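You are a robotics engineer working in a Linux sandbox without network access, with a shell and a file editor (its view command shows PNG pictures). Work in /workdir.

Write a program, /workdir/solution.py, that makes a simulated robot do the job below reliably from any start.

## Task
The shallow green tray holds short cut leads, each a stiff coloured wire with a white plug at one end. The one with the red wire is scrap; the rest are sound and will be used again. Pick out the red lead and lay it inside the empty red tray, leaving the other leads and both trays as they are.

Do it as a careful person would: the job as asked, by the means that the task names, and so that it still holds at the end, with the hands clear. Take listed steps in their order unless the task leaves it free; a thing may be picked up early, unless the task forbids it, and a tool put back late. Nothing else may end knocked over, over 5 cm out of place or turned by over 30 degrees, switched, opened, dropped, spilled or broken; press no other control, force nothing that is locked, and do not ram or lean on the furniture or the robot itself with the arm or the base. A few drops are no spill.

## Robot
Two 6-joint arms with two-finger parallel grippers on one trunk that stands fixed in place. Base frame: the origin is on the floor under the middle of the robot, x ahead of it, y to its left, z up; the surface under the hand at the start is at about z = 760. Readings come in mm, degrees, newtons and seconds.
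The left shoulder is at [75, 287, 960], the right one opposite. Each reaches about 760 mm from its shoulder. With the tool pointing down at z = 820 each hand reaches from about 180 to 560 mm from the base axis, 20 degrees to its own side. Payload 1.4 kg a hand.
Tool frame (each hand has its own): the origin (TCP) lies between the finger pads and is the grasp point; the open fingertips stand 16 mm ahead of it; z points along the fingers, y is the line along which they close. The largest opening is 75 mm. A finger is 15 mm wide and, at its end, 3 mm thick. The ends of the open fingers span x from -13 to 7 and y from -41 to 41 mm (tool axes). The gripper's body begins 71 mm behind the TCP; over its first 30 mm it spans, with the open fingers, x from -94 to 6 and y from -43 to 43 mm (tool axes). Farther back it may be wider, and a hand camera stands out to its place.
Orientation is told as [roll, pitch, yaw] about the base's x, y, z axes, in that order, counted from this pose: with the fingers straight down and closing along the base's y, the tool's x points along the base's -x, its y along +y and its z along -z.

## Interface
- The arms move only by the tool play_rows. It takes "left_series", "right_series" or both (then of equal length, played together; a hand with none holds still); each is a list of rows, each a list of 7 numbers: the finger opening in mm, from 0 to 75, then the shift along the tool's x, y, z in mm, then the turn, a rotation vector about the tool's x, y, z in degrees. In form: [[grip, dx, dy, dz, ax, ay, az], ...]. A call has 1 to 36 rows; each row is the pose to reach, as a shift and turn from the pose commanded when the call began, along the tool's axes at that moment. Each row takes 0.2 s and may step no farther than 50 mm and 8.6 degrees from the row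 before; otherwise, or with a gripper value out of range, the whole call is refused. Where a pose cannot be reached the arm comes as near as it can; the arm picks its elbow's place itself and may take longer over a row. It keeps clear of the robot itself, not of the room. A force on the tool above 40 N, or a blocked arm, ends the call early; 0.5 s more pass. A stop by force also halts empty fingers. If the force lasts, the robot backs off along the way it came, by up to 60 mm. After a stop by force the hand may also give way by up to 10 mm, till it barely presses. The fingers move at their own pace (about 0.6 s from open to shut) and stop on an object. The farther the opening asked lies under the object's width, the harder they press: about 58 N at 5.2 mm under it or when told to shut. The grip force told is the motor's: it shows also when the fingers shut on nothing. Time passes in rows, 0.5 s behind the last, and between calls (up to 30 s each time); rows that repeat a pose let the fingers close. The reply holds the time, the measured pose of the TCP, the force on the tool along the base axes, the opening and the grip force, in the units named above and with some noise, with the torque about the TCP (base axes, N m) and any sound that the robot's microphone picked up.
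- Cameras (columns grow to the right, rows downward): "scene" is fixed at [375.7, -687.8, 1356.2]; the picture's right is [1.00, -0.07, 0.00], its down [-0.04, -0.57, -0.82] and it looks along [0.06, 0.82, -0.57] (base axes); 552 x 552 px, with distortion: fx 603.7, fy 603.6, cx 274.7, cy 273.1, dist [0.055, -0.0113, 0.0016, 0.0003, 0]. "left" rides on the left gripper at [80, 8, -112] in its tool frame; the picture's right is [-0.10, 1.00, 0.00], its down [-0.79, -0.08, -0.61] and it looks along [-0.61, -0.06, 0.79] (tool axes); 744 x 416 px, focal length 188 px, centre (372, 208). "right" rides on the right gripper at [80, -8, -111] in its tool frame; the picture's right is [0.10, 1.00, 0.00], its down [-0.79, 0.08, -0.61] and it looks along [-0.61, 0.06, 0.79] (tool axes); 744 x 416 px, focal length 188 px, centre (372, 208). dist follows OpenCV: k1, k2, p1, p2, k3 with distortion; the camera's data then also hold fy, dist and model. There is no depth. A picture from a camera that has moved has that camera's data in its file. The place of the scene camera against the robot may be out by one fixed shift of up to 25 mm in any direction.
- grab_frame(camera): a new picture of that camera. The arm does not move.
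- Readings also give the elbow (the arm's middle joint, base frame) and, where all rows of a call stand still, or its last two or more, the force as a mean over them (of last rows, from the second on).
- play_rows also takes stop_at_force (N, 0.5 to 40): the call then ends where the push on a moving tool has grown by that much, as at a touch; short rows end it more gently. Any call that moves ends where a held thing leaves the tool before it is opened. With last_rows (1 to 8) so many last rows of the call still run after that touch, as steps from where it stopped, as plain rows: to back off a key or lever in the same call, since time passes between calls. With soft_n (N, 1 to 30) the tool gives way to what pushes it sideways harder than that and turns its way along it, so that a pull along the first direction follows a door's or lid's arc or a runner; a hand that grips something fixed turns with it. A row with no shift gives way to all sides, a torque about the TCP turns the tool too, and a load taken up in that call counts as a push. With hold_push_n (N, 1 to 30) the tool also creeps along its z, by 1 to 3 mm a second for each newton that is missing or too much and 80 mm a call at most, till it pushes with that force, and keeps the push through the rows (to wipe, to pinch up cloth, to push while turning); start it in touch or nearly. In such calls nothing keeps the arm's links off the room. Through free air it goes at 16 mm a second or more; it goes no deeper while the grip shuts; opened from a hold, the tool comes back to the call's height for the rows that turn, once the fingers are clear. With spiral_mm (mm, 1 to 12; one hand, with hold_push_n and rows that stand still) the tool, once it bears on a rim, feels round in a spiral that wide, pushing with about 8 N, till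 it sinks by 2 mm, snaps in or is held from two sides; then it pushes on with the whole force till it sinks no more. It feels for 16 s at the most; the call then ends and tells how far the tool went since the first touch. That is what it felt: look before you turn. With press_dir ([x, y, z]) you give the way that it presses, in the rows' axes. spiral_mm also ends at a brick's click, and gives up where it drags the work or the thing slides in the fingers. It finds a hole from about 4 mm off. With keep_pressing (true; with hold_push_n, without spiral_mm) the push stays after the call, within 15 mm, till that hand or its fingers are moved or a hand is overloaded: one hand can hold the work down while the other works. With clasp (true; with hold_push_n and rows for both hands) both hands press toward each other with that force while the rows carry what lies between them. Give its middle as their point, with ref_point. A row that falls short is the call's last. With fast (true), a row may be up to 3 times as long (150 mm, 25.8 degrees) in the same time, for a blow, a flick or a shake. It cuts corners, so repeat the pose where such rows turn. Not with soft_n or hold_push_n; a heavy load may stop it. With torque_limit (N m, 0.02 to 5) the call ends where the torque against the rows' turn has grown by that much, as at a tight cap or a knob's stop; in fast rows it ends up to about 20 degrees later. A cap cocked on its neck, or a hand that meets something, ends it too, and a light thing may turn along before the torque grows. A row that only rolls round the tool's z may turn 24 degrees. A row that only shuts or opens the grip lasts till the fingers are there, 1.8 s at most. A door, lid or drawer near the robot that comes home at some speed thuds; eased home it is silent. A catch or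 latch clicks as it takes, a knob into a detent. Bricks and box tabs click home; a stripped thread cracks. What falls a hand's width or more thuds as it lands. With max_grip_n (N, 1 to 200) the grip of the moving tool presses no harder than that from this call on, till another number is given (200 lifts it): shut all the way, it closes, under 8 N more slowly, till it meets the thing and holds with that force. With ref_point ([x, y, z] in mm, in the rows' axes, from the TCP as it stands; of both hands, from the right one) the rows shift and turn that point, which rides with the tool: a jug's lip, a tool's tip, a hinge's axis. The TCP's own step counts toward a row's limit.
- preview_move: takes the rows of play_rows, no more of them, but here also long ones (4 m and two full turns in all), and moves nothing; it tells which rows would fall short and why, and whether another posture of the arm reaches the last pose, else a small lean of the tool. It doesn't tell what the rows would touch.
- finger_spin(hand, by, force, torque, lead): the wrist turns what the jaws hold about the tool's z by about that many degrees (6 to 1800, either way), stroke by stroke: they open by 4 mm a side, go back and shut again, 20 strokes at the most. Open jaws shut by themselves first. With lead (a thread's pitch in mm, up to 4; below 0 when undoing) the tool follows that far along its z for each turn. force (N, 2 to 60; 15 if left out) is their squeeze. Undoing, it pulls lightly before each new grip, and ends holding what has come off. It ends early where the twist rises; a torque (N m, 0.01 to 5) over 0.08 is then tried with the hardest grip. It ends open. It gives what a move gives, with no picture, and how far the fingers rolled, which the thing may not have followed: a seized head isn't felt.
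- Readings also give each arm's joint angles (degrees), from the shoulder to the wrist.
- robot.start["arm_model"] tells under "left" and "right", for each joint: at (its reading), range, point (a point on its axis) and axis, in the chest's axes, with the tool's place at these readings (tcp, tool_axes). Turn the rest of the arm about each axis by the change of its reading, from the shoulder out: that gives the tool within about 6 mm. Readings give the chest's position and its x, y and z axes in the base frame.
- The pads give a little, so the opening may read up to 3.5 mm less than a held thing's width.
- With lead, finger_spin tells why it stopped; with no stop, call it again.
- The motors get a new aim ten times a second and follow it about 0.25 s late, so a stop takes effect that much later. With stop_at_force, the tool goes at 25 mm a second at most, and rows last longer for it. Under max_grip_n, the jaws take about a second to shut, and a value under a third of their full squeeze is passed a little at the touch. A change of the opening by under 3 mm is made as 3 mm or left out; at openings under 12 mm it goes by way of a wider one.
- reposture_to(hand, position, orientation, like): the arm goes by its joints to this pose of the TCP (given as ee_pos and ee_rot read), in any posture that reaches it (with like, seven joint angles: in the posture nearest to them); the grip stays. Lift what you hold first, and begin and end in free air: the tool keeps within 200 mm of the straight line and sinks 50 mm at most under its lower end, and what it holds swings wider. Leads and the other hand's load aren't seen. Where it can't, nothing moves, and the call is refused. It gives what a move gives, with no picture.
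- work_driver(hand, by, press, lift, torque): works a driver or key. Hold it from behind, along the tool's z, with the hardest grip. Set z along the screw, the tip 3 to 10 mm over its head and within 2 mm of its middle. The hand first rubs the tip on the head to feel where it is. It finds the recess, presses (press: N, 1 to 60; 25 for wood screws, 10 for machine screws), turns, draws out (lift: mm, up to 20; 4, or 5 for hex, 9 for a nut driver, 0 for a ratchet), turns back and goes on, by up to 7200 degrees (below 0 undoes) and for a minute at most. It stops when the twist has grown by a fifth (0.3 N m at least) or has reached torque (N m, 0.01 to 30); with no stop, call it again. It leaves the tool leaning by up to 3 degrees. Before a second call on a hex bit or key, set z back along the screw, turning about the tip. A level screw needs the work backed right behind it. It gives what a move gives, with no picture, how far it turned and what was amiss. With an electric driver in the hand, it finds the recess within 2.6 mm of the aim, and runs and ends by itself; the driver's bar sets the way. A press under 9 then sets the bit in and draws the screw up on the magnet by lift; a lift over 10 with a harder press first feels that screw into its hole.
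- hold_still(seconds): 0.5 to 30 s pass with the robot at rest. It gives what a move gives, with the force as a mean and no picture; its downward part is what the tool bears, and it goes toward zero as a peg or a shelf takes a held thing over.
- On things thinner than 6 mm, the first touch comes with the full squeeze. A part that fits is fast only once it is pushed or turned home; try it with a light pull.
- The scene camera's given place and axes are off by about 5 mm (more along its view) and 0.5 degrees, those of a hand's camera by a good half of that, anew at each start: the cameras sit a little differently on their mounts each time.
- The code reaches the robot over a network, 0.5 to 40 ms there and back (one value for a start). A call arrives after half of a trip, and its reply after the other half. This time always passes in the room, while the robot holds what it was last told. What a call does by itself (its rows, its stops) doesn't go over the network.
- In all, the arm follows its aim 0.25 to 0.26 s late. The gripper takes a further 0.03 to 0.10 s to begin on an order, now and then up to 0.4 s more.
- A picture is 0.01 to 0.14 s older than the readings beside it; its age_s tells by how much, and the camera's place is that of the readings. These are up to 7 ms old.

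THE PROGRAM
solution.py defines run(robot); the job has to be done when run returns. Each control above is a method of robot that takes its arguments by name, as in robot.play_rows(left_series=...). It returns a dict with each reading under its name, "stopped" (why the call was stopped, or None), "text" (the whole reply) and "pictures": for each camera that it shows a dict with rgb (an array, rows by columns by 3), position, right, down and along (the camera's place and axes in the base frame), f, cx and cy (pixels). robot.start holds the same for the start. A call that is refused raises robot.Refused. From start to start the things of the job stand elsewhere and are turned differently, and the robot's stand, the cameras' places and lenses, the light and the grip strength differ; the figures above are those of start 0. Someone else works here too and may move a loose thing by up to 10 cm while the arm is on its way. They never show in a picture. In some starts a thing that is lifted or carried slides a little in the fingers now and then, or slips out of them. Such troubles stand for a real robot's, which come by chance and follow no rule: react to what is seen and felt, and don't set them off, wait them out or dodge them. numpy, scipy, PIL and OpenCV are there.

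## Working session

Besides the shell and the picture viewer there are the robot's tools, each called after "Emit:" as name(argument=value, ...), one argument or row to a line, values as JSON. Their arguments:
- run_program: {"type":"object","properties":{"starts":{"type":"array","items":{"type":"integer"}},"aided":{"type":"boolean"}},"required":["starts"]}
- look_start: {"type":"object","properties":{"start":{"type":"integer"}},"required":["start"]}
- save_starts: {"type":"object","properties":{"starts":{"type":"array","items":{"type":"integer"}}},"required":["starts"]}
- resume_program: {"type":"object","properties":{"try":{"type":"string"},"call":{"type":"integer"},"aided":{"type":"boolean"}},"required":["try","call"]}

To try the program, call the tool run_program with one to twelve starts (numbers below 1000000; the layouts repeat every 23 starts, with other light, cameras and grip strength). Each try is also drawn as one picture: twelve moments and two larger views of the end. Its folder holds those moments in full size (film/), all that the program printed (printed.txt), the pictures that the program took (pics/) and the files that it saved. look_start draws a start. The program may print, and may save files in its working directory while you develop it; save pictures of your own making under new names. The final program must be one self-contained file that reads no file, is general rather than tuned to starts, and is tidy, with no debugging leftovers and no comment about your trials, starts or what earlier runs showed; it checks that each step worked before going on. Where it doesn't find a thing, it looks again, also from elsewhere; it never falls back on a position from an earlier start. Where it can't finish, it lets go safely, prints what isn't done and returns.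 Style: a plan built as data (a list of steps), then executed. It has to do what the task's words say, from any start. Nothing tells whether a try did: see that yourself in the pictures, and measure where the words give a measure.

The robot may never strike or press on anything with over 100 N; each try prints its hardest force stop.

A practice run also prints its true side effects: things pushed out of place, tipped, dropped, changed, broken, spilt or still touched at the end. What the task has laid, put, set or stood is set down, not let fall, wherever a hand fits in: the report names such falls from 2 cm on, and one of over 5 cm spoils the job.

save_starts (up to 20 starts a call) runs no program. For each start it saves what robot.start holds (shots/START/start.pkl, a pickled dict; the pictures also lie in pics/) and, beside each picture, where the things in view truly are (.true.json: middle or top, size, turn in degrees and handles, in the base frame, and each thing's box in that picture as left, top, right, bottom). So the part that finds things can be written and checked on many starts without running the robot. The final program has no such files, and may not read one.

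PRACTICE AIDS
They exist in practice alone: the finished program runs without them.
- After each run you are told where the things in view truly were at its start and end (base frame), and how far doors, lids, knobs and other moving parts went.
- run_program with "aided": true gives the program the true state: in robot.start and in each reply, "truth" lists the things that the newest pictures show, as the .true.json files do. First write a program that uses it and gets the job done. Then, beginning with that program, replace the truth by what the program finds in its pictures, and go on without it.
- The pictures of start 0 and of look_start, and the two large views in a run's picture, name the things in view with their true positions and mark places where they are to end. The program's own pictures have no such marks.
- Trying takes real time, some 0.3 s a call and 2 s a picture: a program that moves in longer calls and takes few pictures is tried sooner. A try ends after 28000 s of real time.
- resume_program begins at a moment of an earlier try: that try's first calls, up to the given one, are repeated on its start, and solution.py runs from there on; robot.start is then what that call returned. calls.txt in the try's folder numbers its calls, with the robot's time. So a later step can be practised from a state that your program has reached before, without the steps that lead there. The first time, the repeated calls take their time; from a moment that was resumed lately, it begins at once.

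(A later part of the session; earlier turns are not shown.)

```bash
cd /workdir; python3 -c "
import json,pickle,numpy as np
for s in range(40):
    T=json.load(open(f'shots/{s}/pics/000_scene.true.json'))['things']
    l=T[0]; r=[t for t in T if t['name']=='red reject tray'][0]
    g=[t for t in T if t['name']=='crimped lead tray'][0]
    print(s,l['name'],l['centre'],l['yaw'],'| red',r.get('top'),r['yaw'],'| green',g['centre'],g['yaw'], set(t['name'] for t in T)-{'stiff lead','crimped lead','tray','gearbox casting','red reject tray','crimped lead tray'})
from PIL import Image
W=Image.new('RGB',(1500,1000))
for i,s in enumerate([4,7,9,18,12,22]):
    d=pickle.load(open(f'shots/{s}/start.pkl','rb'))
    T=json.load(open(f'shots/{s}/pics/000_scene.true.json'))['things']
    b=T[0]['box']; cx=(b[0]+b[2])//2; cy=(b[1]+b[3])//2
    W.paste(Image.fromarray(d['pictures']['scene']['rgb']).crop((cx-70,cy-70,cx+70,cy+70)).resize((500,500),Image.LANCZOS),(500*(i%3),500*(i//3)))
W.save('dev/zoom.png')
W=Image.new('RGB',(744*2,416*3))
for i,s in enumerate([4,7,19]):
    d=pickle.load(open(f'shots/{s}/start.pkl','rb'))
    for j,c in enumerate(['left','right']):
        W.paste(Image.fromarray(d['pictures'][c]['rgb']),(744*j,416*i))
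W.save('dev/hands.png')
for s in range(40):
    d=pickle.load(open(f'shots/{s}/start.pkl','rb'))
    p=d['pictures']
    print(s,[(c,p[c]['rgb'].shape[:2],p[c]['f'],p[c].get('dist') is not None) for c in ['left','right','scene']], p['scene'].get('model'), d['left_ee_rot'], d['right_ee_rot'])
"
```

```text
0 stiff lead [450.0, -59.0, 772.0] 0.0 | red [670.0, -59.0, 764.0] 90.0 | green [450.0, -59.0, 770.0] 0.0 set()
1 stiff lead [364.0, 50.0, 772.0] 0.0 | red [673.0, 66.0, 764.0] 48.0 | green [364.0, 50.0, 770.0] 0.0 set()
2 stiff lead [368.0, 0.0, 772.0] 0.0 | red [642.0, -21.0, 764.0] -5.0 | green [368.0, 0.0, 770.0] 0.0 set()
3 stiff lead [450.0, -161.0, 772.0] 0.0 | red [677.0, -186.0, 764.0] -89.0 | green [450.0, -161.0, 770.0] 0.0 set()
4 stiff lead [450.0, 199.0, 772.0] 0.0 | red [670.0, 199.0, 764.0] 90.0 | green [450.0, 199.0, 770.0] 0.0 set()
5 stiff lead [319.0, 0.0, 772.0] 0.0 | red [590.0, -32.0, 764.0] -95.0 | green [319.0, 0.0, 770.0] 0.0 set()
6 stiff lead [450.0, 47.0, 772.0] 0.0 | red [721.0, 11.0, 764.0] 90.0 | green [450.0, 47.0, 770.0] 0.0 set()
7 stiff lead [400.0, 114.0, 772.0] 0.0 | red [615.0, 96.0, 764.0] 91.0 | green [400.0, 114.0, 770.0] 0.0 set()
8 stiff lead [500.0, 139.0, 772.0] 0.0 | red [765.0, 151.0, 764.0] 100.0 | green [500.0, 139.0, 770.0] 0.0 set()
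9 stiff lead [450.0, 82.0, 772.0] 0.0 | red [666.0, 104.0, 764.0] 90.0 | green [450.0, 82.0, 770.0] 0.0 set()
10 stiff lead [457.0, 50.0, 772.0] 0.0 | red [743.0, 72.0, 764.0] 106.0 | green [457.0, 50.0, 770.0] 0.0 set()
11 stiff lead [450.0, 71.0, 772.0] 0.0 | red [705.0, 92.0, 764.0] 174.0 | green [450.0, 71.0, 770.0] 0.0 set()
12 stiff lead [450.0, 89.0, 772.0] 0.0 | red [670.0, 89.0, 764.0] 90.0 | green [450.0, 89.0, 770.0] 0.0 set()
13 stiff lead [400.0, 53.0, 772.0] 0.0 | red [636.0, 40.0, 764.0] -91.0 | green [400.0, 53.0, 770.0] 0.0 set()
14 stiff lead [480.0, 0.0, 772.0] 0.0 | red [700.0, 0.0, 764.0] 90.0 | green [480.0, 0.0, 770.0] 0.0 set()
15 stiff lead [450.0, 120.0, 772.0] 0.0 | red [706.0, 128.0, 764.0] -176.0 | green [450.0, 120.0, 770.0] 0.0 set()
16 stiff lead [349.0, -50.0, 772.0] 0.0 | red [613.0, -74.0, 764.0] -57.0 | green [349.0, -50.0, 770.0] 0.0 set()
17 stiff lead [450.0, 196.0, 772.0] 0.0 | red [711.0, 212.0, 764.0] -77.0 | green [450.0, 196.0, 770.0] 0.0 set()
18 stiff lead [450.0, -102.0, 772.0] 0.0 | red [670.0, -102.0, 764.0] 90.0 | green [450.0, -102.0, 770.0] 0.0 set()
19 stiff lead [450.0, -23.0, 772.0] 0.0 | red [683.0, -54.0, 764.0] 0.0 | green [450.0, -23.0, 770.0] 0.0 set()
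20 stiff lead [400.0, -16.0, 772.0] 0.0 | red [648.0, -59.0, 764.0] -97.0 | green [400.0, -16.0, 770.0] 0.0 set()
21 stiff lead [400.0, -31.0, 772.0] 0.0 | red [667.0, -25.0, 764.0] 95.0 | green [400.0, -31.0, 770.0] 0.0 set()
22 stiff lead [400.0, -4.0, 772.0] 0.0 | red [654.0, -43.0, 764.0] -74.0 | green [400.0, -4.0, 770.0] 0.0 set()
23 stiff lead [450.0, -59.0, 772.0] 0.0 | red [670.0, -59.0, 764.0] 90.0 | green [450.0, -59.0, 770.0] 0.0 set()
24 stiff lead [364.0, 50.0, 772.0] 0.0 | red [673.0, 66.0, 764.0] 48.0 | green [364.0, 50.0, 770.0] 0.0 set()
25 stiff lead [368.0, 0.0, 772.0] 0.0 | red [642.0, -21.0, 764.0] -5.0 | green [368.0, 0.0, 770.0] 0.0 set()
26 stiff lead [450.0, -161.0, 772.0] 0.0 | red [677.0, -186.0, 764.0] -89.0 | green [450.0, -161.0, 770.0] 0.0 set()
27 stiff lead [450.0, 199.0, 772.0] 0.0 | red [670.0, 199.0, 764.0] 90.0 | green [450.0, 199.0, 770.0] 0.0 set()
28 stiff lead [319.0, 0.0, 772.0] 0.0 | red [590.0, -32.0, 764.0] -95.0 | green [319.0, 0.0, 770.0] 0.0 set()
29 stiff lead [450.0, 47.0, 772.0] 0.0 | red [721.0, 11.0, 764.0] 90.0 | green [450.0, 47.0, 770.0] 0.0 set()
30 stiff lead [400.0, 114.0, 772.0] 0.0 | red [615.0, 96.0, 764.0] 91.0 | green [400.0, 114.0, 770.0] 0.0 set()
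31 stiff lead [500.0, 139.0, 772.0] 0.0 | red [765.0, 151.0, 764.0] 100.0 | green [500.0, 139.0, 770.0] 0.0 set()
32 stiff lead [450.0, 82.0, 772.0] 0.0 | red [666.0, 104.0, 764.0] 90.0 | green [450.0, 82.0, 770.0] 0.0 set()
33 stiff lead [457.0, 50.0, 772.0] 0.0 | red [743.0, 72.0, 764.0] 106.0 | green [457.0, 50.0, 770.0] 0.0 set()
34 stiff lead [450.0, 71.0, 772.0] 0.0 | red [705.0, 92.0, 764.0] 174.0 | green [450.0, 71.0, 770.0] 0.0 set()
35 stiff lead [450.0, 89.0, 772.0] 0.0 | red [670.0, 89.0, 764.0] 90.0 | green [450.0, 89.0, 770.0] 0.0 set()
36 stiff lead [400.0, 53.0, 772.0] 0.0 | red [636.0, 40.0, 764.0] -91.0 | green [400.0, 53.0, 770.0] 0.0 set()
37 stiff lead [480.0, 0.0, 772.0] 0.0 | red [700.0, 0.0, 764.0] 90.0 | green [480.0, 0.0, 770.0] 0.0 set()
38 stiff lead [450.0, 120.0, 772.0] 0.0 | red [706.0, 128.0, 764.0] -176.0 | green [450.0, 120.0, 770.0] 0.0 set()
39 stiff lead [349.0, -50.0, 772.0] 0.0 | red [613.0, -74.0, 764.0] -57.0 | green [349.0, -50.0, 770.0] 0.0 set()
0 [('left', (416, 744), 188.2, False), ('right', (416, 744), 188.2, False), ('scene', (552, 552), 603.7, True)] radial [-0.6, 0.2, -0.2] [0.3, 0.2, 0.1]
1 [('left', (416, 744), 188.2, False), ('right', (416, 744), 188.2, False), ('scene', (552, 552), 737.6, True)] radial [-0.4, 0.1, -0.2] [-0.3, -0.2, 0.2]
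2 [('left', (416, 744), 188.2, False), ('right', (416, 744), 188.2, False), ('scene', (552, 552), 582.1, True)] radial [-0.7, -0.1, -0.1] [0.5, 0.0, 0.2]
3 [('left', (416, 744), 188.2, False), ('right', (416, 744), 188.2, False), ('scene', (552, 552), 599.0, True)] radial [-0.3, -0.5, -0.1] [0.2, 0.3, 0.0]
4 [('left', (416, 744), 188.2, False), ('right', (416, 744), 188.2, False), ('scene', (552, 552), 737.6, True)] radial [-0.5, -0.2, 0.1] [0.0, -0.2, 0.2]
5 [('left', (416, 744), 188.2, False), ('right', (416, 744), 188.2, False), ('scene', (552, 552), 737.6, True)] radial [-0.4, 0.1, 0.0] [0.8, -0.2, -0.1]
6 [('left', (416, 744), 188.2, False), ('right', (416, 744), 188.2, False), ('scene', (552, 552), 658.0, True)] radial [-0.5, 0.0, -0.3] [0.7, -1.0, 0.2]
7 [('left', (416, 744), 188.2, False), ('right', (416, 744), 188.2, False), ('scene', (552, 552), 737.6, True)] radial [-0.3, 0.5, 0.0] [-0.1, -0.4, 0.2]
8 [('left', (416, 744), 188.2, False), ('right', (416, 744), 188.2, False), ('scene', (552, 552), 544.8, True)] radial [0.2, -0.2, -0.2] [0.0, -0.2, 0.2]
9 [('left', (416, 744), 188.2, False), ('right', (416, 744), 188.2, False), ('scene', (552, 552), 694.1, True)] radial [0.4, -0.1, 0.0] [0.0, -0.2, 0.3]
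10 [('left', (416, 744), 188.2, False), ('right', (416, 744), 188.2, False), ('scene', (552, 552), 587.2, True)] radial [0.2, -0.2, -0.2] [0.9, -0.1, 0.2]
11 [('left', (416, 744), 188.2, False), ('right', (416, 744), 188.2, False), ('scene', (552, 552), 593.6, True)] radial [-0.7, -0.1, -0.1] [0.8, -0.3, 0.0]
12 [('left', (416, 744), 188.2, False), ('right', (416, 744), 188.2, False), ('scene', (552, 552), 623.6, True)] radial [0.3, -0.3, 0.0] [0.5, -1.1, 0.2]
13 [('left', (416, 744), 188.2, False), ('right', (416, 744), 188.2, False), ('scene', (552, 552), 737.6, True)] radial [-0.2, 0.0, 0.0] [0.9, -0.3, 0.1]
14 [('left', (416, 744), 188.2, False), ('right', (416, 744), 188.2, False), ('scene', (552, 552), 737.6, True)] radial [-0.1, -0.4, 0.1] [-0.2, 0.8, 0.0]
15 [('left', (416, 744), 188.2, False), ('right', (416, 744), 188.2, False), ('scene', (552, 552), 529.9, True)] radial [0.0, 1.1, -0.1] [0.1, -0.4, 0.2]
16 [('left', (416, 744), 188.2, False), ('right', (416, 744), 188.2, False), ('scene', (552, 552), 544.7, True)] radial [0.4, -0.2, 0.1] [0.4, -0.2, -0.1]
17 [('left', (416, 744), 188.2, False), ('right', (416, 744), 188.2, False), ('scene', (552, 552), 581.9, True)] radial [0.4, -0.3, 0.0] [0.8, 0.1, 0.2]
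18 [('left', (416, 744), 188.2, False), ('right', (416, 744), 188.2, False), ('scene', (552, 552), 627.0, True)] radial [-0.1, -0.5, -0.1] [0.4, -0.1, 0.0]
19 [('left', (416, 744), 188.2, False), ('right', (416, 744), 188.2, False), ('scene', (552, 552), 737.6, True)] radial [0.3, -0.5, -0.1] [0.5, -0.1, 0.2]
20 [('left', (416, 744), 188.2, False), ('right', (416, 744), 188.2, False), ('scene', (552, 552), 579.0, True)] radial [0.2, -0.2, -0.2] [0.7, 0.0, 0.0]
21 [('left', (416, 744), 188.2, False), ('right', (416, 744), 188.2, False), ('scene', (552, 552), 611.3, True)] radial [-0.2, 0.1, -0.2] [0.4, 0.0, -0.1]
22 [('left', (416, 744), 188.2, False), ('right', (416, 744), 188.2, False), ('scene', (552, 552), 647.6, True)] radial [-0.6, 0.0, -0.2] [0.5, 0.0, 0.1]
23 [('left', (416, 744), 188.2, False), ('right', (416, 744), 188.2, False), ('scene', (552, 552), 580.5, True)] radial [0.2, -0.4, 0.0] [0.3, 0.1, -0.1]
24 [('left', (416, 744), 188.2, False), ('right', (416, 744), 188.2, False), ('scene', (552, 552), 510.9, True)] radial [-0.5, 0.1, 0.0] [0.2, 0.4, 0.2]
25 [('left', (416, 744), 188.2, False), ('right', (416, 744), 188.2, False), ('scene', (552, 552), 707.1, True)] radial [-0.4, -0.3, -0.1] [0.5, 0.1, 0.3]
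26 [('left', (416, 744), 188.2, False), ('right', (416, 744), 188.2, False), ('scene', (552, 552), 737.6, True)] radial [-0.7, 0.1, -0.1] [0.3, 0.2, 0.5]
27 [('left', (416, 744), 188.2, False), ('right', (416, 744), 188.2, False), ('scene', (552, 552), 640.3, True)] radial [-0.5, -0.2, -0.6] [0.3, -0.1, 0.2]
28 [('left', (416, 744), 188.2, False), ('right', (416, 744), 188.2, False), ('scene', (552, 552), 737.6, True)] radial [-0.5, 0.1, -0.1] [0.7, -0.2, -0.1]
29 [('left', (416, 744), 188.2, False), ('right', (416, 744), 188.2, False), ('scene', (552, 552), 570.4, True)] radial [0.3, -0.2, -0.1] [0.4, 0.1, 0.0]
30 [('left', (416, 744), 188.2, False), ('right', (416, 744), 188.2, False), ('scene', (552, 552), 737.6, True)] radial [-0.4, 0.6, -0.1] [0.5, 0.1, 0.2]
31 [('left', (416, 744), 188.2, False), ('right', (416, 744), 188.2, False), ('scene', (552, 552), 578.2, True)] radial [-0.2, -0.1, -0.2] [-0.1, -0.3, 0.2]
32 [('left', (416, 744), 188.2, False), ('right', (416, 744), 188.2, False), ('scene', (552, 552), 737.6, True)] radial [0.3, -0.3, -0.1] [0.0, -0.2, 0.3]
33 [('left', (416, 744), 188.2, False), ('right', (416, 744), 188.2, False), ('scene', (552, 552), 504.2, True)] radial [-0.4, 0.1, -0.2] [0.7, 0.2, 0.2]
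34 [('left', (416, 744), 188.2, False), ('right', (416, 744), 188.2, False), ('scene', (552, 552), 665.7, True)] radial [0.0, -0.3, 0.0] [0.3, -0.7, 0.1]
35 [('left', (416, 744), 188.2, False), ('right', (416, 744), 188.2, False), ('scene', (552, 552), 603.4, True)] radial [0.3, -0.2, 0.1] [-0.4, -0.3, 0.3]
36 [('left', (416, 744), 188.2, False), ('right', (416, 744), 188.2, False), ('scene', (552, 552), 589.3, True)] radial [0.2, 0.0, 0.1] [0.6, -0.4, 0.1]
37 [('left', (416, 744), 188.2, False), ('right', (416, 744), 188.2, False), ('scene', (552, 552), 737.6, True)] radial [-0.6, 0.0, 0.1] [-0.3, 0.8, 0.1]
38 [('left', (416, 744), 188.2, False), ('right', (416, 744), 188.2, False), ('scene', (552, 552), 540.5, True)] radial [0.6, 0.9, 0.0] [0.6, -0.1, 0.2]
39 [('left', (416, 744), 188.2, False), ('right', (416, 744), 188.2, False), ('scene', (552, 552), 626.4, True)] radial [-0.3, 0.2, -0.2] [0.3, -0.2, -0.1]
```

View /workdir/dev/zoom.png

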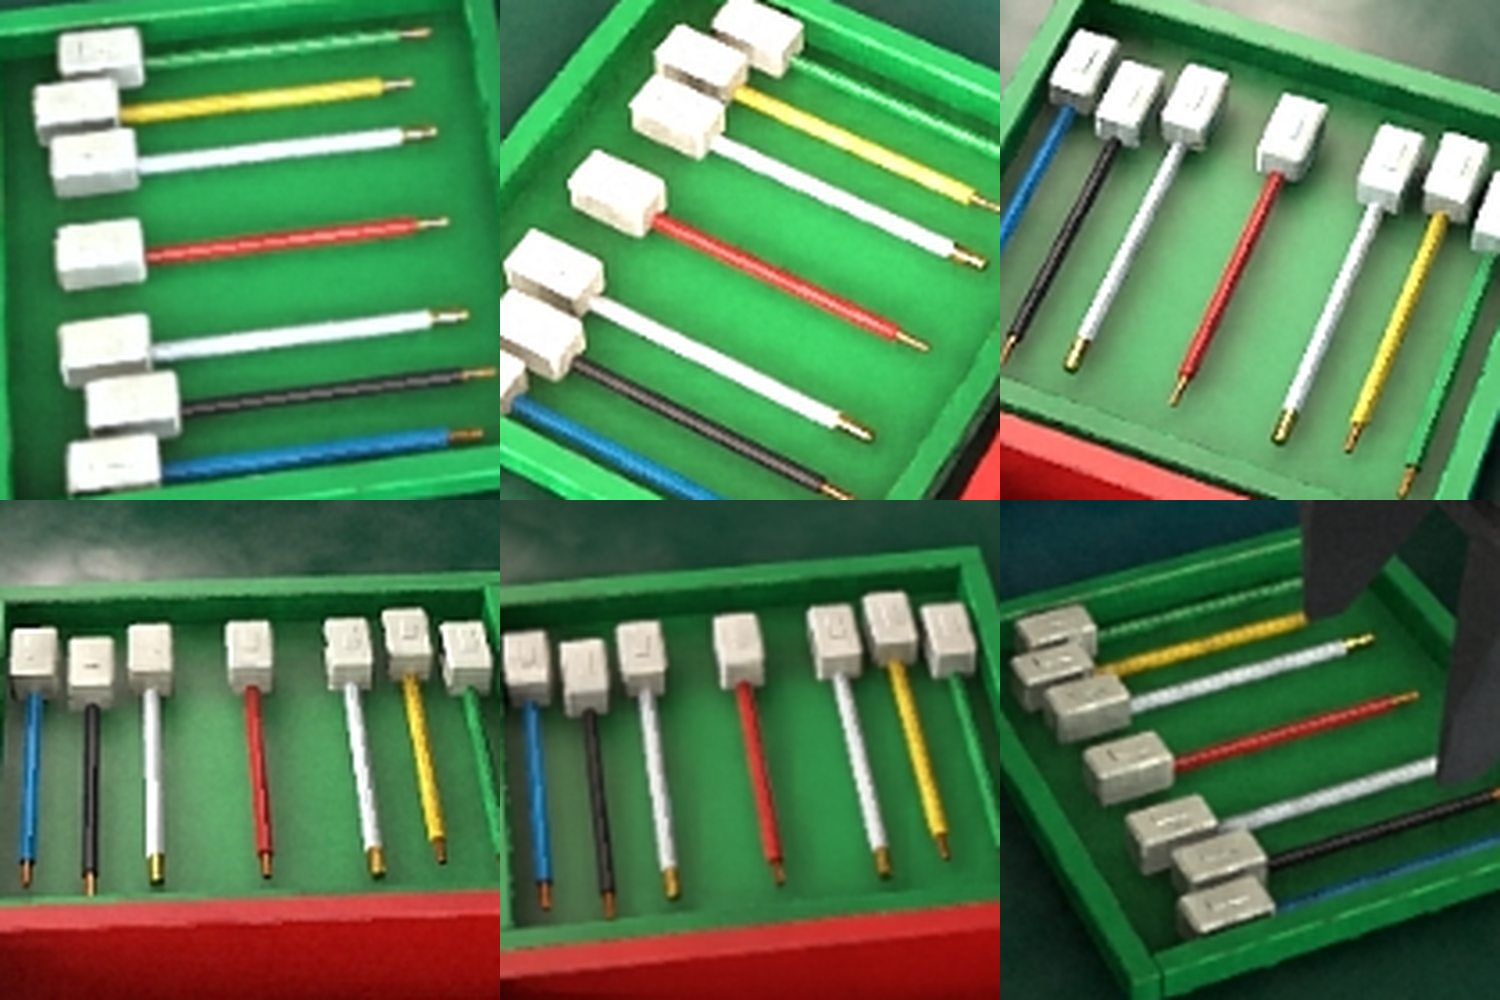

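View /workdir/dev/hands.png

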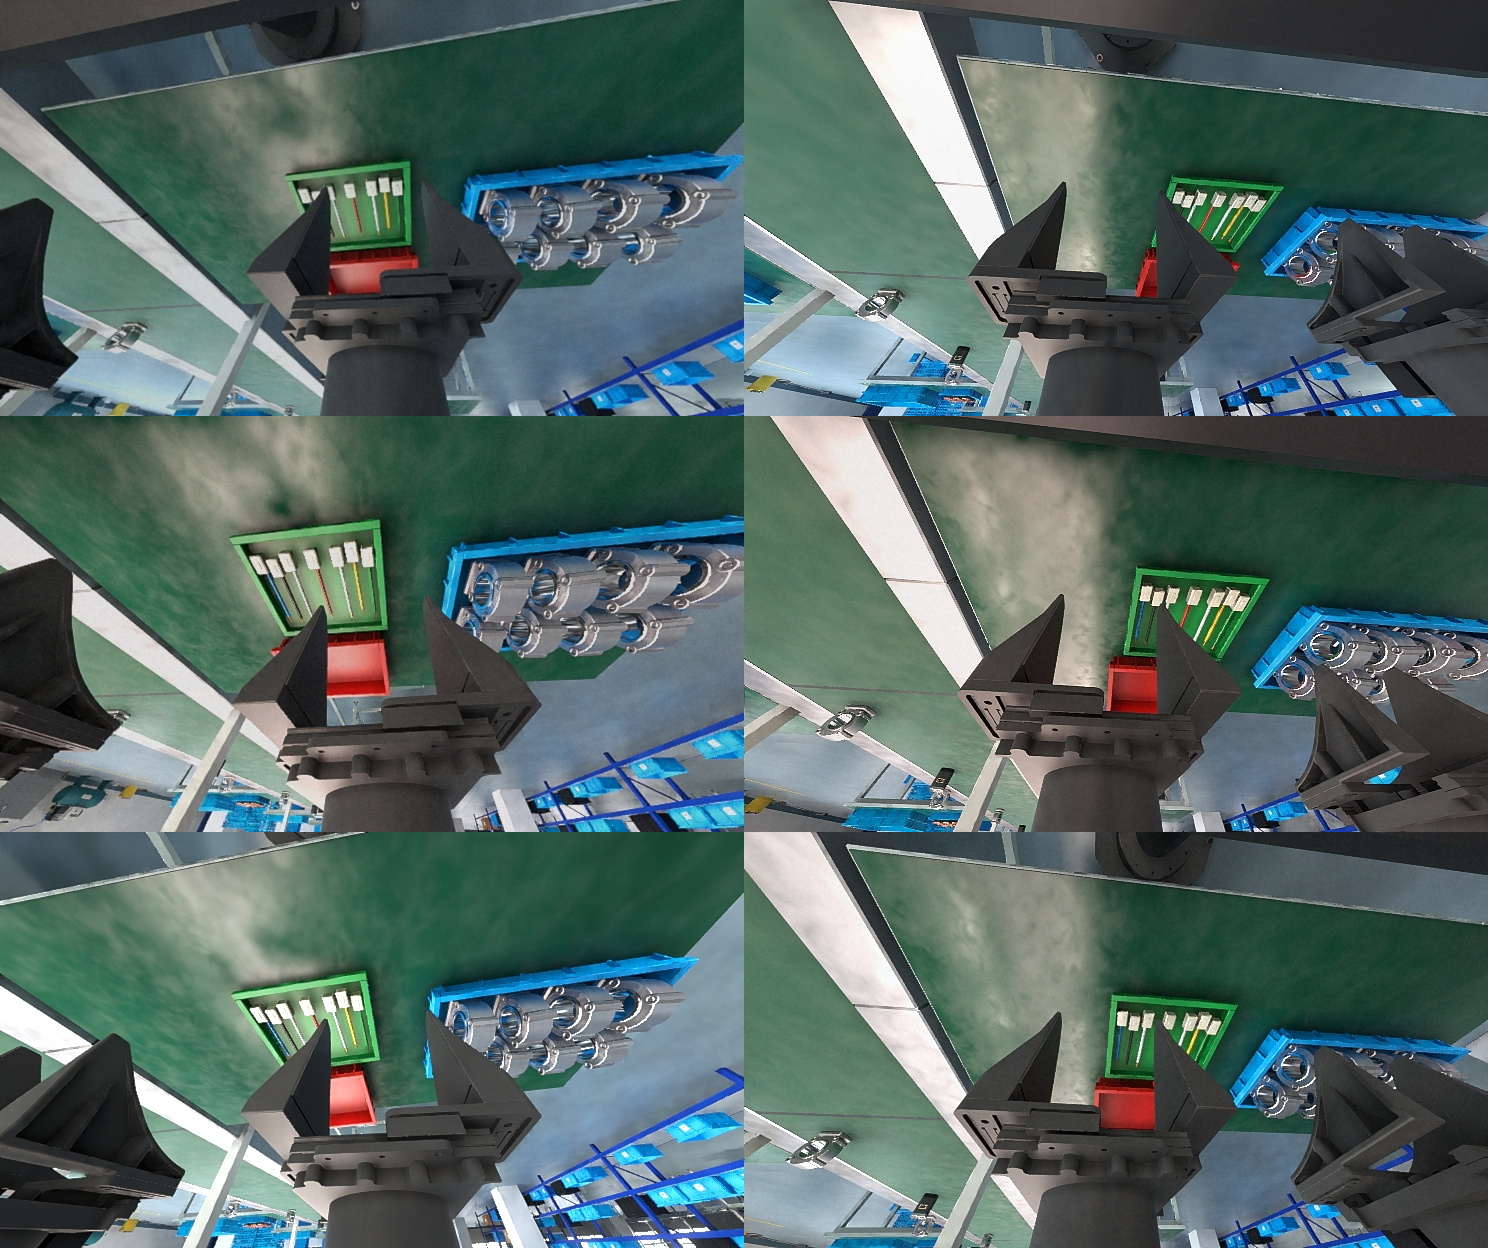

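```bash
cd /workdir; cat > dev/kin.py <<'EOF'
import pickle, numpy as np
from scipy.spatial.transform import Rotation as Rot
from scipy.optimize import least_squares
DOWN=np.diag([-1.,1,-1])
class Arm:
    def __init__(s,m,chest):
        s.at=np.array(m['at']); s.rng=np.array(m['range']); s.pt=np.array(m['point'])+chest; s.ax=np.array(m['axis'])
        s.tcp=np.array(m['tcp'])+chest; s.R=np.array(m['tool_axes']).T
        s.idx=[i for i in range(7) if s.rng[i,1]>s.rng[i,0]]
    def fk(s,q,pts=False):
        R=np.eye(3); t=np.zeros(3); P=[]
        for k,i in enumerate(s.idx):
            P.append(R@s.pt[i]+t)
            r=Rot.from_rotvec(s.ax[i]/np.linalg.norm(s.ax[i])*np.radians(q[k]-s.at[i])).as_matrix()
            t=t+R@(s.pt[i]-r@s.pt[i]); R=R@r
        if pts: return R@s.tcp+t,R@s.R,P
        return R@s.tcp+t,R@s.R
    def ik(s,p,R,q0=None):
        lo,hi=s.rng[s.idx].T
        q0=np.clip(s.at[s.idx] if q0 is None else q0,lo+.1,hi-.1)
        def f(q):
            a,b=s.fk(q); return np.r_[a-p,200*Rot.from_matrix(b@R.T).as_rotvec()]
        r=least_squares(f,q0,bounds=(lo,hi),xtol=1e-5,ftol=1e-6)
        return r.x,np.linalg.norm(r.fun)
def ori(yaw,tilt): return Rot.from_euler('ZY',[yaw,-tilt],degrees=True).as_matrix()@DOWN
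if __name__=='__main__':
    d=pickle.load(open('shots/0/start.pkl','rb'))
    A=Arm(d['arm_model']['left'],np.array(d['chest position']))
    for z in (783,860):
      for y in (0,150,300):
        for tilt in (0,10,20,25,30,35,40,45):
            ok=[];q=None
            for x in range(220,860,10):
                q1,e=A.ik(np.array([x,y,z]),ori(0,tilt),q)
                if e<1: ok.append((x,q1)); q=q1
                elif ok: break
            print(z,y,tilt,ok[0][0],ok[0][1].round(),ok[-1][0],ok[-1][1].round())
EOF
time python3 dev/kin.py
```

```text
783 0 0 220 [ 56.  33. 109.  38.  90.  56.] 450 [35. 75. 29. 75. 90. 35.]
783 0 10 220 [ 60.  29. 115.  31.  99.  59.] 490 [34. 74. 32. 66. 96. 34.]
783 0 20 220 [ 64.  26. 120.  25. 108.  63.] 540 [ 33.  80.  20.  63. 101.  31.]
783 0 25 220 [ 67.  25. 123.  22. 113.  64.] 560 [ 33.  78.  25.  56. 103.  30.]
783 0 30 220 [ 69.  24. 125.  19. 118.  66.] 580 [ 32.  77.  28.  49. 105.  29.]
783 0 35 220 [ 71.  24. 127.  17. 123.  68.] 600 [ 32.  77.  30.  43. 108.  27.]
783 0 40 220 [ 74.  24. 128.  14. 128.  69.] 620 [ 32.  77.  31.  36. 110.  25.]
783 0 45 220 [ 76.  25. 129.  12. 133.  71.] 640 [ 31.  78.  31.  30. 112.  23.]
783 150 0 220 [ 36.  15. 138.  27.  90.  36.] 520 [17. 74. 32. 74. 90. 17.]
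783 150 10 220 [ 41.   8. 146.  18.  96.  40.] 570 [16. 83. 14. 74. 93. 16.]
783 150 20 220 [ 46.   3. 152.  10. 104.  44.] 610 [16. 79. 23. 60. 95. 15.]
783 150 25 220 [ 49.   1. 156.   6. 109.  46.] 630 [16. 77. 26. 52. 96. 14.]
783 150 30 220 [ 52.  -0. 159.   2. 113.  48.] 650 [15. 77. 28. 46. 98. 13.]
783 150 35 220 [ 56.  -1. 162.  -2. 118.  51.] 670 [15. 77. 29. 39. 99. 13.]
783 150 40 220 [ 60.  -1. 164.  -6. 124.  53.] 690 [ 15.  78.  29.  33. 100.  12.]
783 150 45 220 [ 64.   1. 166. -11. 129.  55.] 710 [ 15.  80.  28.  28. 100.  11.]
783 300 0 220 [ -0.   6. 150.  24.  90.  -0.] 540 [-0. 73. 34. 73. 90. -0.]
783 300 10 220 [ -0.  -4. 159.  15.  90.  -0.] 590 [-0. 81. 16. 72. 90. -0.]
783 300 20 220 [ -0. -14. 167.   7.  90.  -0.] 630 [-0. 77. 26. 57. 90. -0.]
783 300 25 220 [ -0. -19. 172.   2.  90.  -0.] 650 [-0. 76. 29. 50. 90. -0.]
783 300 30 230 [ -0. -21. 175.  -4.  90.  -0.] 670 [-0. 76. 30. 44. 90. -0.]
783 300 35 260 [ -0. -12. 174. -16.  90.  -0.] 690 [-0. 76. 31. 37. 90. -0.]
783 300 40 280 [ -0.  -7. 175. -28.  90.  -0.] 710 [-0. 78. 31. 32. 90. -0.]
783 300 45 300 [ -0.   1. 175. -41.  90.  -0.] 730 [-0. 80. 29. 26. 90. -0.]
860 0 0 220 [ 56.  25. 102.  53.  90.  56.] 430 [36. 66. 30. 84. 90. 36.]
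860 0 10 220 [ 60.  20. 108.  47.  99.  59.] 470 [35. 65. 31. 75. 96. 35.]
860 0 20 220 [ 64.  16. 113.  42. 108.  63.] 520 [ 34.  70.  22.  71. 101.  32.]
860 0 25 220 [ 67.  15. 116.  39. 113.  64.] 540 [ 34.  68.  27.  64. 104.  31.]
860 0 30 220 [ 69.  14. 118.  37. 118.  66.] 560 [ 33.  66.  31.  57. 106.  30.]
860 0 35 220 [ 71.  13. 120.  34. 123.  68.] 590 [ 32.  74.  18.  58. 108.  28.]
860 0 40 220 [ 74.  13. 122.  32. 128.  69.] 610 [ 32.  71.  25.  48. 110.  26.]
860 0 45 220 [ 76.  13. 124.  30. 133.  71.] 630 [ 32.  71.  28.  40. 112.  24.]
860 150 0 220 [ 36.   3. 130.  47.  90.  36.] 510 [17. 70. 21. 88. 90. 17.]
860 150 10 220 [ 41.  -5. 137.  41.  96.  40.] 550 [17. 69. 23. 78. 93. 16.]
860 150 20 220 [ 46. -12. 143.  35. 104.  44.] 590 [16. 66. 30. 65. 95. 15.]
860 150 25 220 [ 49. -15. 146.  32. 109.  46.] 610 [16. 65. 33. 58. 97. 15.]
860 150 30 220 [ 52. -18. 149.  29. 113.  48.] 640 [16. 75. 14. 62. 98. 14.]
860 150 35 220 [ 56. -20. 151.  27. 118.  51.] 660 [15. 72. 23. 51. 99. 13.]
860 150 40 220 [ 60. -21. 154.  24. 124.  53.] 680 [ 15.  71.  26.  44. 100.  12.]
860 150 45 220 [ 64. -22. 157.  22. 129.  55.] 700 [ 15.  72.  28.  37. 101.  11.]
860 300 0 220 [ -0.  -8. 141.  48.  90.  -0.] 530 [-0. 68. 25. 86. 90. -0.]
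860 300 10 220 [ -0. -19. 148.  42.  90.  -0.] 570 [-0. 67. 28. 75. 90. -0.]
860 300 20 220 [ -0. -32. 155.  37.  90.  -0.] 610 [-0. 65. 33. 63. 90. -0.]
860 300 25 220 [ -0. -38. 158.  35.  90.  -0.] 640 [-0. 75. 14. 66. 90. -0.]
860 300 30 220 [ -0. -45. 162.  34.  90.  -0.] 660 [-0. 71. 22. 56. 90. -0.]
860 300 35 220 [ -0. -53. 165.  33.  90.  -0.] 680 [-0. 70. 27. 48. 90. -0.]
860 300 40 220 [ -0. -62. 168.  33.  90.  -0.] 700 [-0. 70. 29. 41. 90. -0.]
860 300 45 220 [ -0. -71. 171.  35.  90.  -0.] 720 [-0. 71. 30. 35. 90. -0.]
real	0m14.006s
user	0m13.862s
sys	0m0.112s
```

```bash
cd /workdir; cat > solution.py <<'EOF'
import pickle, time, numpy as np
from scipy.spatial.transform import Rotation as Rot
DOWN=np.diag([-1.,1,-1])
def ori(yaw,tilt): return Rot.from_euler('ZY',[yaw,-tilt],degrees=True).as_matrix()@DOWN
def run(robot):
    log=[]
    st=robot.start
    T=st['truth']
    if isinstance(T,dict): print(T.keys())
    things=T if isinstance(T,list) else T.get('things',T)
    lead=things[0]; print(lead)
    c=np.array(lead['centre']); hand='left' if c[1]>=0 else 'right'
    S={'r':st}
    def pose():
        r=S['r']; return np.array(r[hand+'_ee_pos']),Rot.from_euler('xyz',r[hand+'_ee_rot'],degrees=True).as_matrix()@DOWN
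    S['p'],S['R']=pose()
    def go(p,R,grip,step=30,**kw):
        d=S['R'].T@(p-S['p']); w=Rot.from_matrix(S['R'].T@R).as_rotvec(degrees=True)
        n=int(max(1,np.ceil(np.linalg.norm(d)/step),np.ceil(np.linalg.norm(w)/6)))
        rows=[[grip,*(d*k/n),*(w*k/n)] for k in range(1,n+1)]
        rows=[[float(v) for v in r] for r in rows]
        t=time.time()
        r=robot.play_rows(**{hand+'_series':rows+[rows[-1]]},**kw); S['r']=r; S['p'],S['R']=p,R
        a,b=pose()
        print('go',p.round(1),'err',(a-p).round(1),Rot.from_matrix(b@R.T).as_rotvec(degrees=True).round(1),'F',r[hand+'_ft_force'],'gap',r[hand+'_finger_gap'],r[hand+'_finger_force'],r['stopped'],list(r.get('pictures',{})),round(time.time()-t,1),r['time_s'])
        return r
    def snap(tag,cams=None):
        for cam in cams or [hand]:
            r=robot.grab_frame(camera=cam)
            log.append((tag,cam,{k:v for k,v in r.items()},{k:v for k,v in S['r'].items() if k!='pictures'}))
        return r
    plug=c+[-55,0,0]
    R=ori(0,25)
    r=go(plug+[0,0,150],R,75); print(r['text']); r=snap('h150'); print(r['text'], r.keys())
    go(plug+[0,0,90],R,40); snap('h90')
    go(plug+[0,0,50],R,40); snap('h50',[hand,'scene'])
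    for d in ([0,1,0],[0,2,0],[0,4,0],[0,6,0],[0,4,0],[0,2,0],[0,0,0],[2,0,0],[4,0,0],[6,0,0],[3,0,0],[0,0,0],[0,0,2],[0,0,4],[0,0,8],[0,0,4],[0,0,0]):
        go(plug+[0,0,50]+d,R,40)
    snap('h50b')
    go(plug+[0,0,120],R,40)
    red=np.array([t for t in things if t['name']=='red reject tray'][0]['top'])
    R=ori(0,35)
    go(np.array([540,red[1]*.7+(60 if hand=='left' else -60),900]),R,20); snap('red',[hand,'scene'])
    print(robot.preview_move(**{hand+'_series':[[20,-100,0,100,0,0,0],[20,-200,0,200,0,0,0]]}))
    pickle.dump(log,open('log.pkl','wb'))
EOF
```

```text
(no output)
```

Emit:
run_program(
  starts=[0],
  aided=true,
)

```text
start 0: the program ran to its end; ended at 23 s after 30 calls; force stops 0; side effects: none; picture: runs/003_start0/film.png
truly, at the start (base frame, mm): stiff lead middle [450.0, -59.0, 772.0], turned 0.0 degrees; red reject tray top [670.0, -59.0, 764.0], turned 90.0 degrees; stiff lead middle [450.0, -146.0, 772.0], turned 0.0 degrees; stiff lead middle [458.0, -123.0, 772.0], turned 0.0 degrees; crimped lead middle [450.0, -99.0, 772.0], turned 0.0 degrees; stiff lead middle [455.0, 28.0, 772.0], turned 0.0 degrees; stiff lead middle [445.0, 5.0, 772.0], turned 0.0 degrees; crimped lead middle [450.0, -19.0, 772.0], turned 0.0 degrees; gearbox casting middle [456.0, 215.0, 809.0], turned 87.0 degrees; crimped lead tray middle [450.0, -59.0, 770.0], turned 0.0 degrees; gearbox casting middle [457.0, 300.0, 809.0], turned 93.0 degrees; gearbox casting middle [546.0, 212.0, 809.0], turned 84.0 degrees; gearbox casting middle [544.0, 299.0, 809.0], turned 85.0 degrees; gearbox casting middle [455.0, 384.0, 809.0], turned 86.0 degrees; tray middle [500.0, 341.0, 782.0], turned 90.0 degrees
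truly, at the end (base frame, mm): stiff lead middle [450.0, -59.0, 772.0], turned 0.0 degrees; red reject tray top [670.0, -59.0, 764.0], turned 90.0 degrees; crimped lead tray middle [450.0, -59.0, 770.0], turned 0.0 degrees; stiff lead middle [458.0, -123.0, 772.0], turned 0.0 degrees; crimped lead middle [450.0, -99.0, 772.0], turned 0.0 degrees; stiff lead middle [450.0, -146.0, 772.0], turned 0.0 degrees; red reject tray middle [670.0, -59.0, 782.0], turned 90.0 degrees; crimped lead middle [450.0, -19.0, 772.0], turned 0.0 degrees; stiff lead middle [445.0, 5.0, 772.0], turned 0.0 degrees; stiff lead middle [455.0, 28.0, 772.0], turned 0.0 degrees; gearbox casting middle [456.0, 215.0, 809.0], turned 87.0 degrees; gearbox casting middle [546.0, 212.0, 809.0], turned 84.0 degrees; gearbox casting middle [457.0, 300.0, 809.0], turned 93.0 degrees; gearbox casting middle [544.0, 299.0, 809.0], turned 85.0 degrees; gearbox casting middle [455.0, 384.0, 809.0], turned 86.0 degrees; tray middle [500.0, 341.0, 782.0], turned 90.0 degrees
tretched; short by 44.0 mm and 0.0 degrees; no clear posture reaches the last pose from here)', 'right hand would fall short': 'row 1, 2 (row 1: the arm is stretched; short by 44.0 mm and 0.0 degrees; no clear posture reaches the last pose from here)', 'truth': [{'name': 'stiff lead', 'centre': [450.0, -59.0, 772.0], 'size': [140.0, 18.0, 16.0], 'yaw': 0.0, 'tilt': 0, 'foot_top_z': [764.0, 780.0]}, {'name': 'red reject tray', 'top': [670.0, -59.0, 764.0], 'size': [216.0, 176.0], 'yaw': 90.0}, {'name': 'crimped lead tray', 'centre': [450.0, -59.0, 770.0], 'size': [200.0, 220.0, 20.0], 'yaw': 0.0, 'tilt': 0, 'foot_top_z': [760.0, 780.0]}, {'name': 'stiff lead', 'centre': [458.0, -123.0, 772.0], 'size': [140.0, 18.0, 16.0], 'yaw': 0.0, 'tilt':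 0, 'foot_top_z': [764.0, 780.0]}, {'name': 'crimped lead', 'centre': [450.0, -99.0, 772.0], 'size': [140.0, 18.0, 16.0], 'yaw': 0.0, 'tilt': 0, 'foot_top_z': [764.0, 780.0]}, {'name': 'stiff lead', 'centre': [450.0, -146.0, 772.0], 'size': [140.0, 18.0, 16.0], 'yaw': 0.0, 'tilt': 0, 'foot_top_z': [764.0, 780.0]}, {'name': 'red reject tray', 'centre': [670.0, -59.0, 782.0], 'size': [240.0, 200.0, 45.0], 'yaw': 90.0, 'tilt': 0, 'foot_top_z': [760.0, 805.0]}, {'name': 'crimped lead', 'centre': [450.0, -19.0, 772.0], 'size': [140.0, 18.0, 16.0], 'yaw': 0.0, 'tilt': 0, 'foot_top_z': [764.0, 780.0]}, {'name': 'stiff lead', 'centre': [445.0, 5.0, 772.0], 'size': [140.0, 18.0, 16.0], 'yaw': 0.0, 'tilt': 0, 'foot_top_z': [764.0, 780.0]}, {'name': 'stiff lead', 'centre': [455.0, 28.0, 772.0], 'size': [140.0, 18.0, 16.0], 'yaw': 0.0, 'tilt': 0, 'foot_top_z': [764.0, 780.0]}, {'name': 'gearbox casting', 'centre': [456.0, 215.0, 809.0], 'size': [50.0, 80.0, 90.0], 'yaw': 87.0, 'tilt': 0, 'foot_top_z': [764.0, 854.0]}, {'name': 'gearbox casting', 'centre': [546.0, 212.0, 809.0], 'size': [50.0, 80.0, 90.0], 'yaw': 84.0, 'tilt': 0, 'foot_top_z': [764.0, 854.0]}, {'name': 'gearbox casting', 'centre': [457.0, 300.0, 809.0], 'size': [50.0, 80.0, 90.0], 'yaw': 93.0, 'tilt': 0, 'foot_top_z': [764.0, 854.0]}, {'name': 'gearbox casting', 'centre': [544.0, 299.0, 809.0], 'size': [50.0, 80.0, 90.0], 'yaw': 85.0, 'tilt': 0, 'foot_top_z': [764.0, 854.0]}, {'name': 'gearbox casting', 'centre': [455.0, 384.0, 809.0], 'size': [50.0, 80.0, 90.0], 'yaw': 86.0, 'tilt': 0, 'foot_top_z': [764.0, 854.0]}, {'name': 'tray', 'centre': [500.0, 341.0, 782.0], 'size': [380.0, 210.0, 45.0], 'yaw': 90.0, 'tilt': 0, 'foot_top_z': [760.0, 805.0]}], 'pictures': {}}
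```

```bash
cd /workdir; ls runs/003_start0 runs/003_start0/*/ ; cut -c1-260 runs/003_start0/printed.txt | head -75; cat runs/003_start0/calls.txt | head -5 | cut -c1-200
```

```text
runs/003_start0:
calls.txt
film
film.png
log.pkl
pics
printed.txt
solution.py

runs/003_start0/film/:
00_0s.png
01_5s.png
02_5s.png
03_10s.png
04_10s.png
05_16s.png
06_16s.png
07_21s.png
08_21s.png
09_23s.png
10_23s.png
11_23s.png

runs/003_start0/pics/:
000_left.json
000_left.png
000_right.json
000_right.png
000_scene.json
000_scene.png
002_right.json
002_right.png
004_right.json
004_right.png
006_right.json
006_right.png
007_scene.json
007_scene.png
027_right.json
027_right.png
031_right.json
031_right.png
032_scene.json
032_scene.png
{'name': 'stiff lead', 'centre': [450.0, -59.0, 772.0], 'size': [140.0, 18.0, 16.0], 'yaw': 0.0, 'tilt': 0, 'foot_top_z': [764.0, 780.0]}
go [395. -59. 922.] err [1.7 0.  4. ] [ 0.5 -0.1  0.2] F [-0.2, -0.9, 1.0] gap 74.9 0.1 None [] 4.1 2.1
time_s: 2.1
left_ee_pos: [258.9, 82.5, 1020.1]
left_ee_rot: [-0.6, 0.2, -0.2]
left_ft_force: [0.2, 0.2, 0.8]
left_ft_torque: [0.02, -0.01, -0.02]
left_finger_gap: 74.9
left_finger_force: 0.0
left_joint angles: [41.6, 12.3, 0.0, 81.7, 85.7, 89.5, 41.4]
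left_elbow: [117.1, 249.0, 1218.0]
right_ee_pos: [396.7, -59.0, 926.0]
right_ee_rot: [0.5, -25.1, 0.0]
right_ft_force: [-0.2, -0.9, 1.0]
right_ft_torque: [-0.03, 0.03, 0.05]
right_finger_gap: 74.9
right_finger_force: 0.1
right_joint angles: [38.1, 20.8, 0.0, 92.6, 46.1, 104.7, 35.3]
right_elbow: [150.1, -230.0, 1207.0]
right joints allow a turn about the tool's z of: [80.0, -60.0]
chest position: [0.0, -0.1, 960.1]
chest axes: [[1.0, 0.0, 0.0], [0.0, 1.0, 0.0], [0.0, 0.0, 1.0]]
taken dict_keys(['stopped', 'text', 'taken', 'truth', 'pictures'])
go [395. -59. 862.] err [2.  1.4 5.8] [ 0.5 -0.4 -0.1] F [0.3, -0.5, 2.0] gap 40.0 0.1 None [] 2.8 3.5
go [395. -59. 822.] err [2.5 2.1 5.5] [ 0.5 -0.3 -0.2] F [0.1, -0.2, 2.1] gap 40.0 0.1 None [] 2.6 4.6
go [395. -58. 822.] err [2.5 1.1 5.5] [ 0.5 -0.3 -0.1] F [0.0, 0.1, 2.2] gap 40.0 0.1 None [] 1.5 5.6
go [395. -57. 822.] err [1.5 0.7 4.2] [ 0.4 -0.2 -0.1] F [0.5, -0.6, 1.0] gap 40.0 0.0 None [] 1.9 6.5
go [395. -55. 822.] err [ 0.6 -0.4  3.4] [ 0.4 -0.1 -0.1] F [-1.0, -1.7, 0.6] gap 40.0 0.0 None [] 1.7 7.4
go [395. -53. 822.] err [-0.4 -1.2  1. ] [ 0.2  0.1 -0.1] F [-2.7, -4.4, 1.2] gap 40.0 0.0 None [] 1.7 8.3
go [395. -55. 822.] err [-0.3  0.5  1.1] [ 0.2  0.1 -0.1] F [-1.5, -1.9, 0.1] gap 40.0 0.1 None [] 1.5 9.2
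go [395. -57. 822.] err [0.4 1.9 1.2] [ 0.2  0.1 -0.2] F [1.0, 0.4, 0.9] gap 40.0 0.2 None [] 2.1 10.1
go [395. -59. 822.] err [-0.3  2.2  0.1] [ 0.1  0.2 -0.3] F [1.4, 2.3, 0.5] gap 40.0 0.1 None [] 1.7 11.0
go [397. -59. 822.] err [-2.   1.8  0.1] [ 0.1  0.2 -0.3] F [0.1, 1.4, 1.3] gap 40.0 0.1 None [] 1.7 11.9
go [399. -59. 822.] err [-3.4  0.6 -0.2] [ 0.   0.2 -0.3] F [-1.9, -1.7, -1.1] gap 40.0 0.1 None [] 1.7 12.8
go [401. -59. 822.] err [-3.2  0.2  0.6] [-0.   0.  -0.3] F [-2.8, -0.7, 0.4] gap 40.0 0.0 None [] 1.8 13.8
go [398. -59. 822.] err [-0.5  0.5  0.7] [-0.   0.  -0.3] F [-0.3, 0.2, 0.4] gap 40.0 0.0 None [] 1.7 14.7
go [395. -59. 822.] err [ 0.5  0.8 -0.2] [-0.1  0.2 -0.1] F [2.6, 1.8, 0.6] gap 40.0 0.0 None [] 1.8 15.6
go [395. -59. 824.] err [ 0.7  0.6 -2.2] [-0.1  0.2 -0.1] F [2.4, 1.6, -0.2] gap 40.0 0.1 None [] 1.6 16.5
go [395. -59. 826.] err [ 0.5  0.4 -4.1] [-0.1  0.2 -0.1] F [2.1, 1.3, -1.9] gap 40.0 0.0 None [] 1.6 17.4
go [395. -59. 830.] err [-1.5 -0.9 -5.8] [-0.4  0.5 -0.1] F [1.0, 1.4, -1.2] gap 40.0 0.0 None [] 1.7 18.3
go [395. -59. 826.] err [-1.5 -0.6 -2.1] [-0.3  0.4 -0. ] F [2.1, 1.6, -0.5] gap 40.0 0.0 None [] 1.9 19.2
go [395. -59. 822.] err [-0.8  0.2  0.9] [ 0.   0.1 -0.1] F [1.6, 1.2, 0.9] gap 40.0 0.1 None [] 1.8 20.1
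go [395. -59. 892.] err [-1.7 -1.9 -4.9] [-0.5  0.7 -0.1] F [0.1, -0.8, -2.1] gap 40.0 0.1 None [] 2.0 21.5
go [ 540.  -101.3  900. ] err [-1.4  0.6  3.5] [-0.2 -0.1 -0. ] F [-6.5, -3.5, -2.1] gap 20.2 0.1 None [] 4.1 23.4
{'stopped': None, 'text': 'right hand would fall short: row 1, 2 (row 1: the arm is stretched; short by 44.0 mm and 0.0 degrees; no clear posture reaches the last pose from here)', 'right hand would fall short': 'row 1, 2 (row 1: the arm is stretched; short by
1 2.1 s play_rows
2 2.1 s grab_frame
3 3.5 s play_rows
4 3.5 s grab_frame
5 4.6 s play_rows
```

```bash
cd /workdir; python3 -c "
from PIL import Image
W=Image.new('RGB',(744*2,416*2+552))
p='runs/003_start0/pics/'
for i,n in enumerate(['002_right','004_right','006_right','031_right']): W.paste(Image.open(p+n+'.png'),(744*(i%2),416*(i//2)))
W.paste(Image.open(p+'007_scene.png'),(0,832)); W.paste(Image.open(p+'032_scene.png'),(744,832))
W.save('dev/v.png')"
```

```text
(no output)
```

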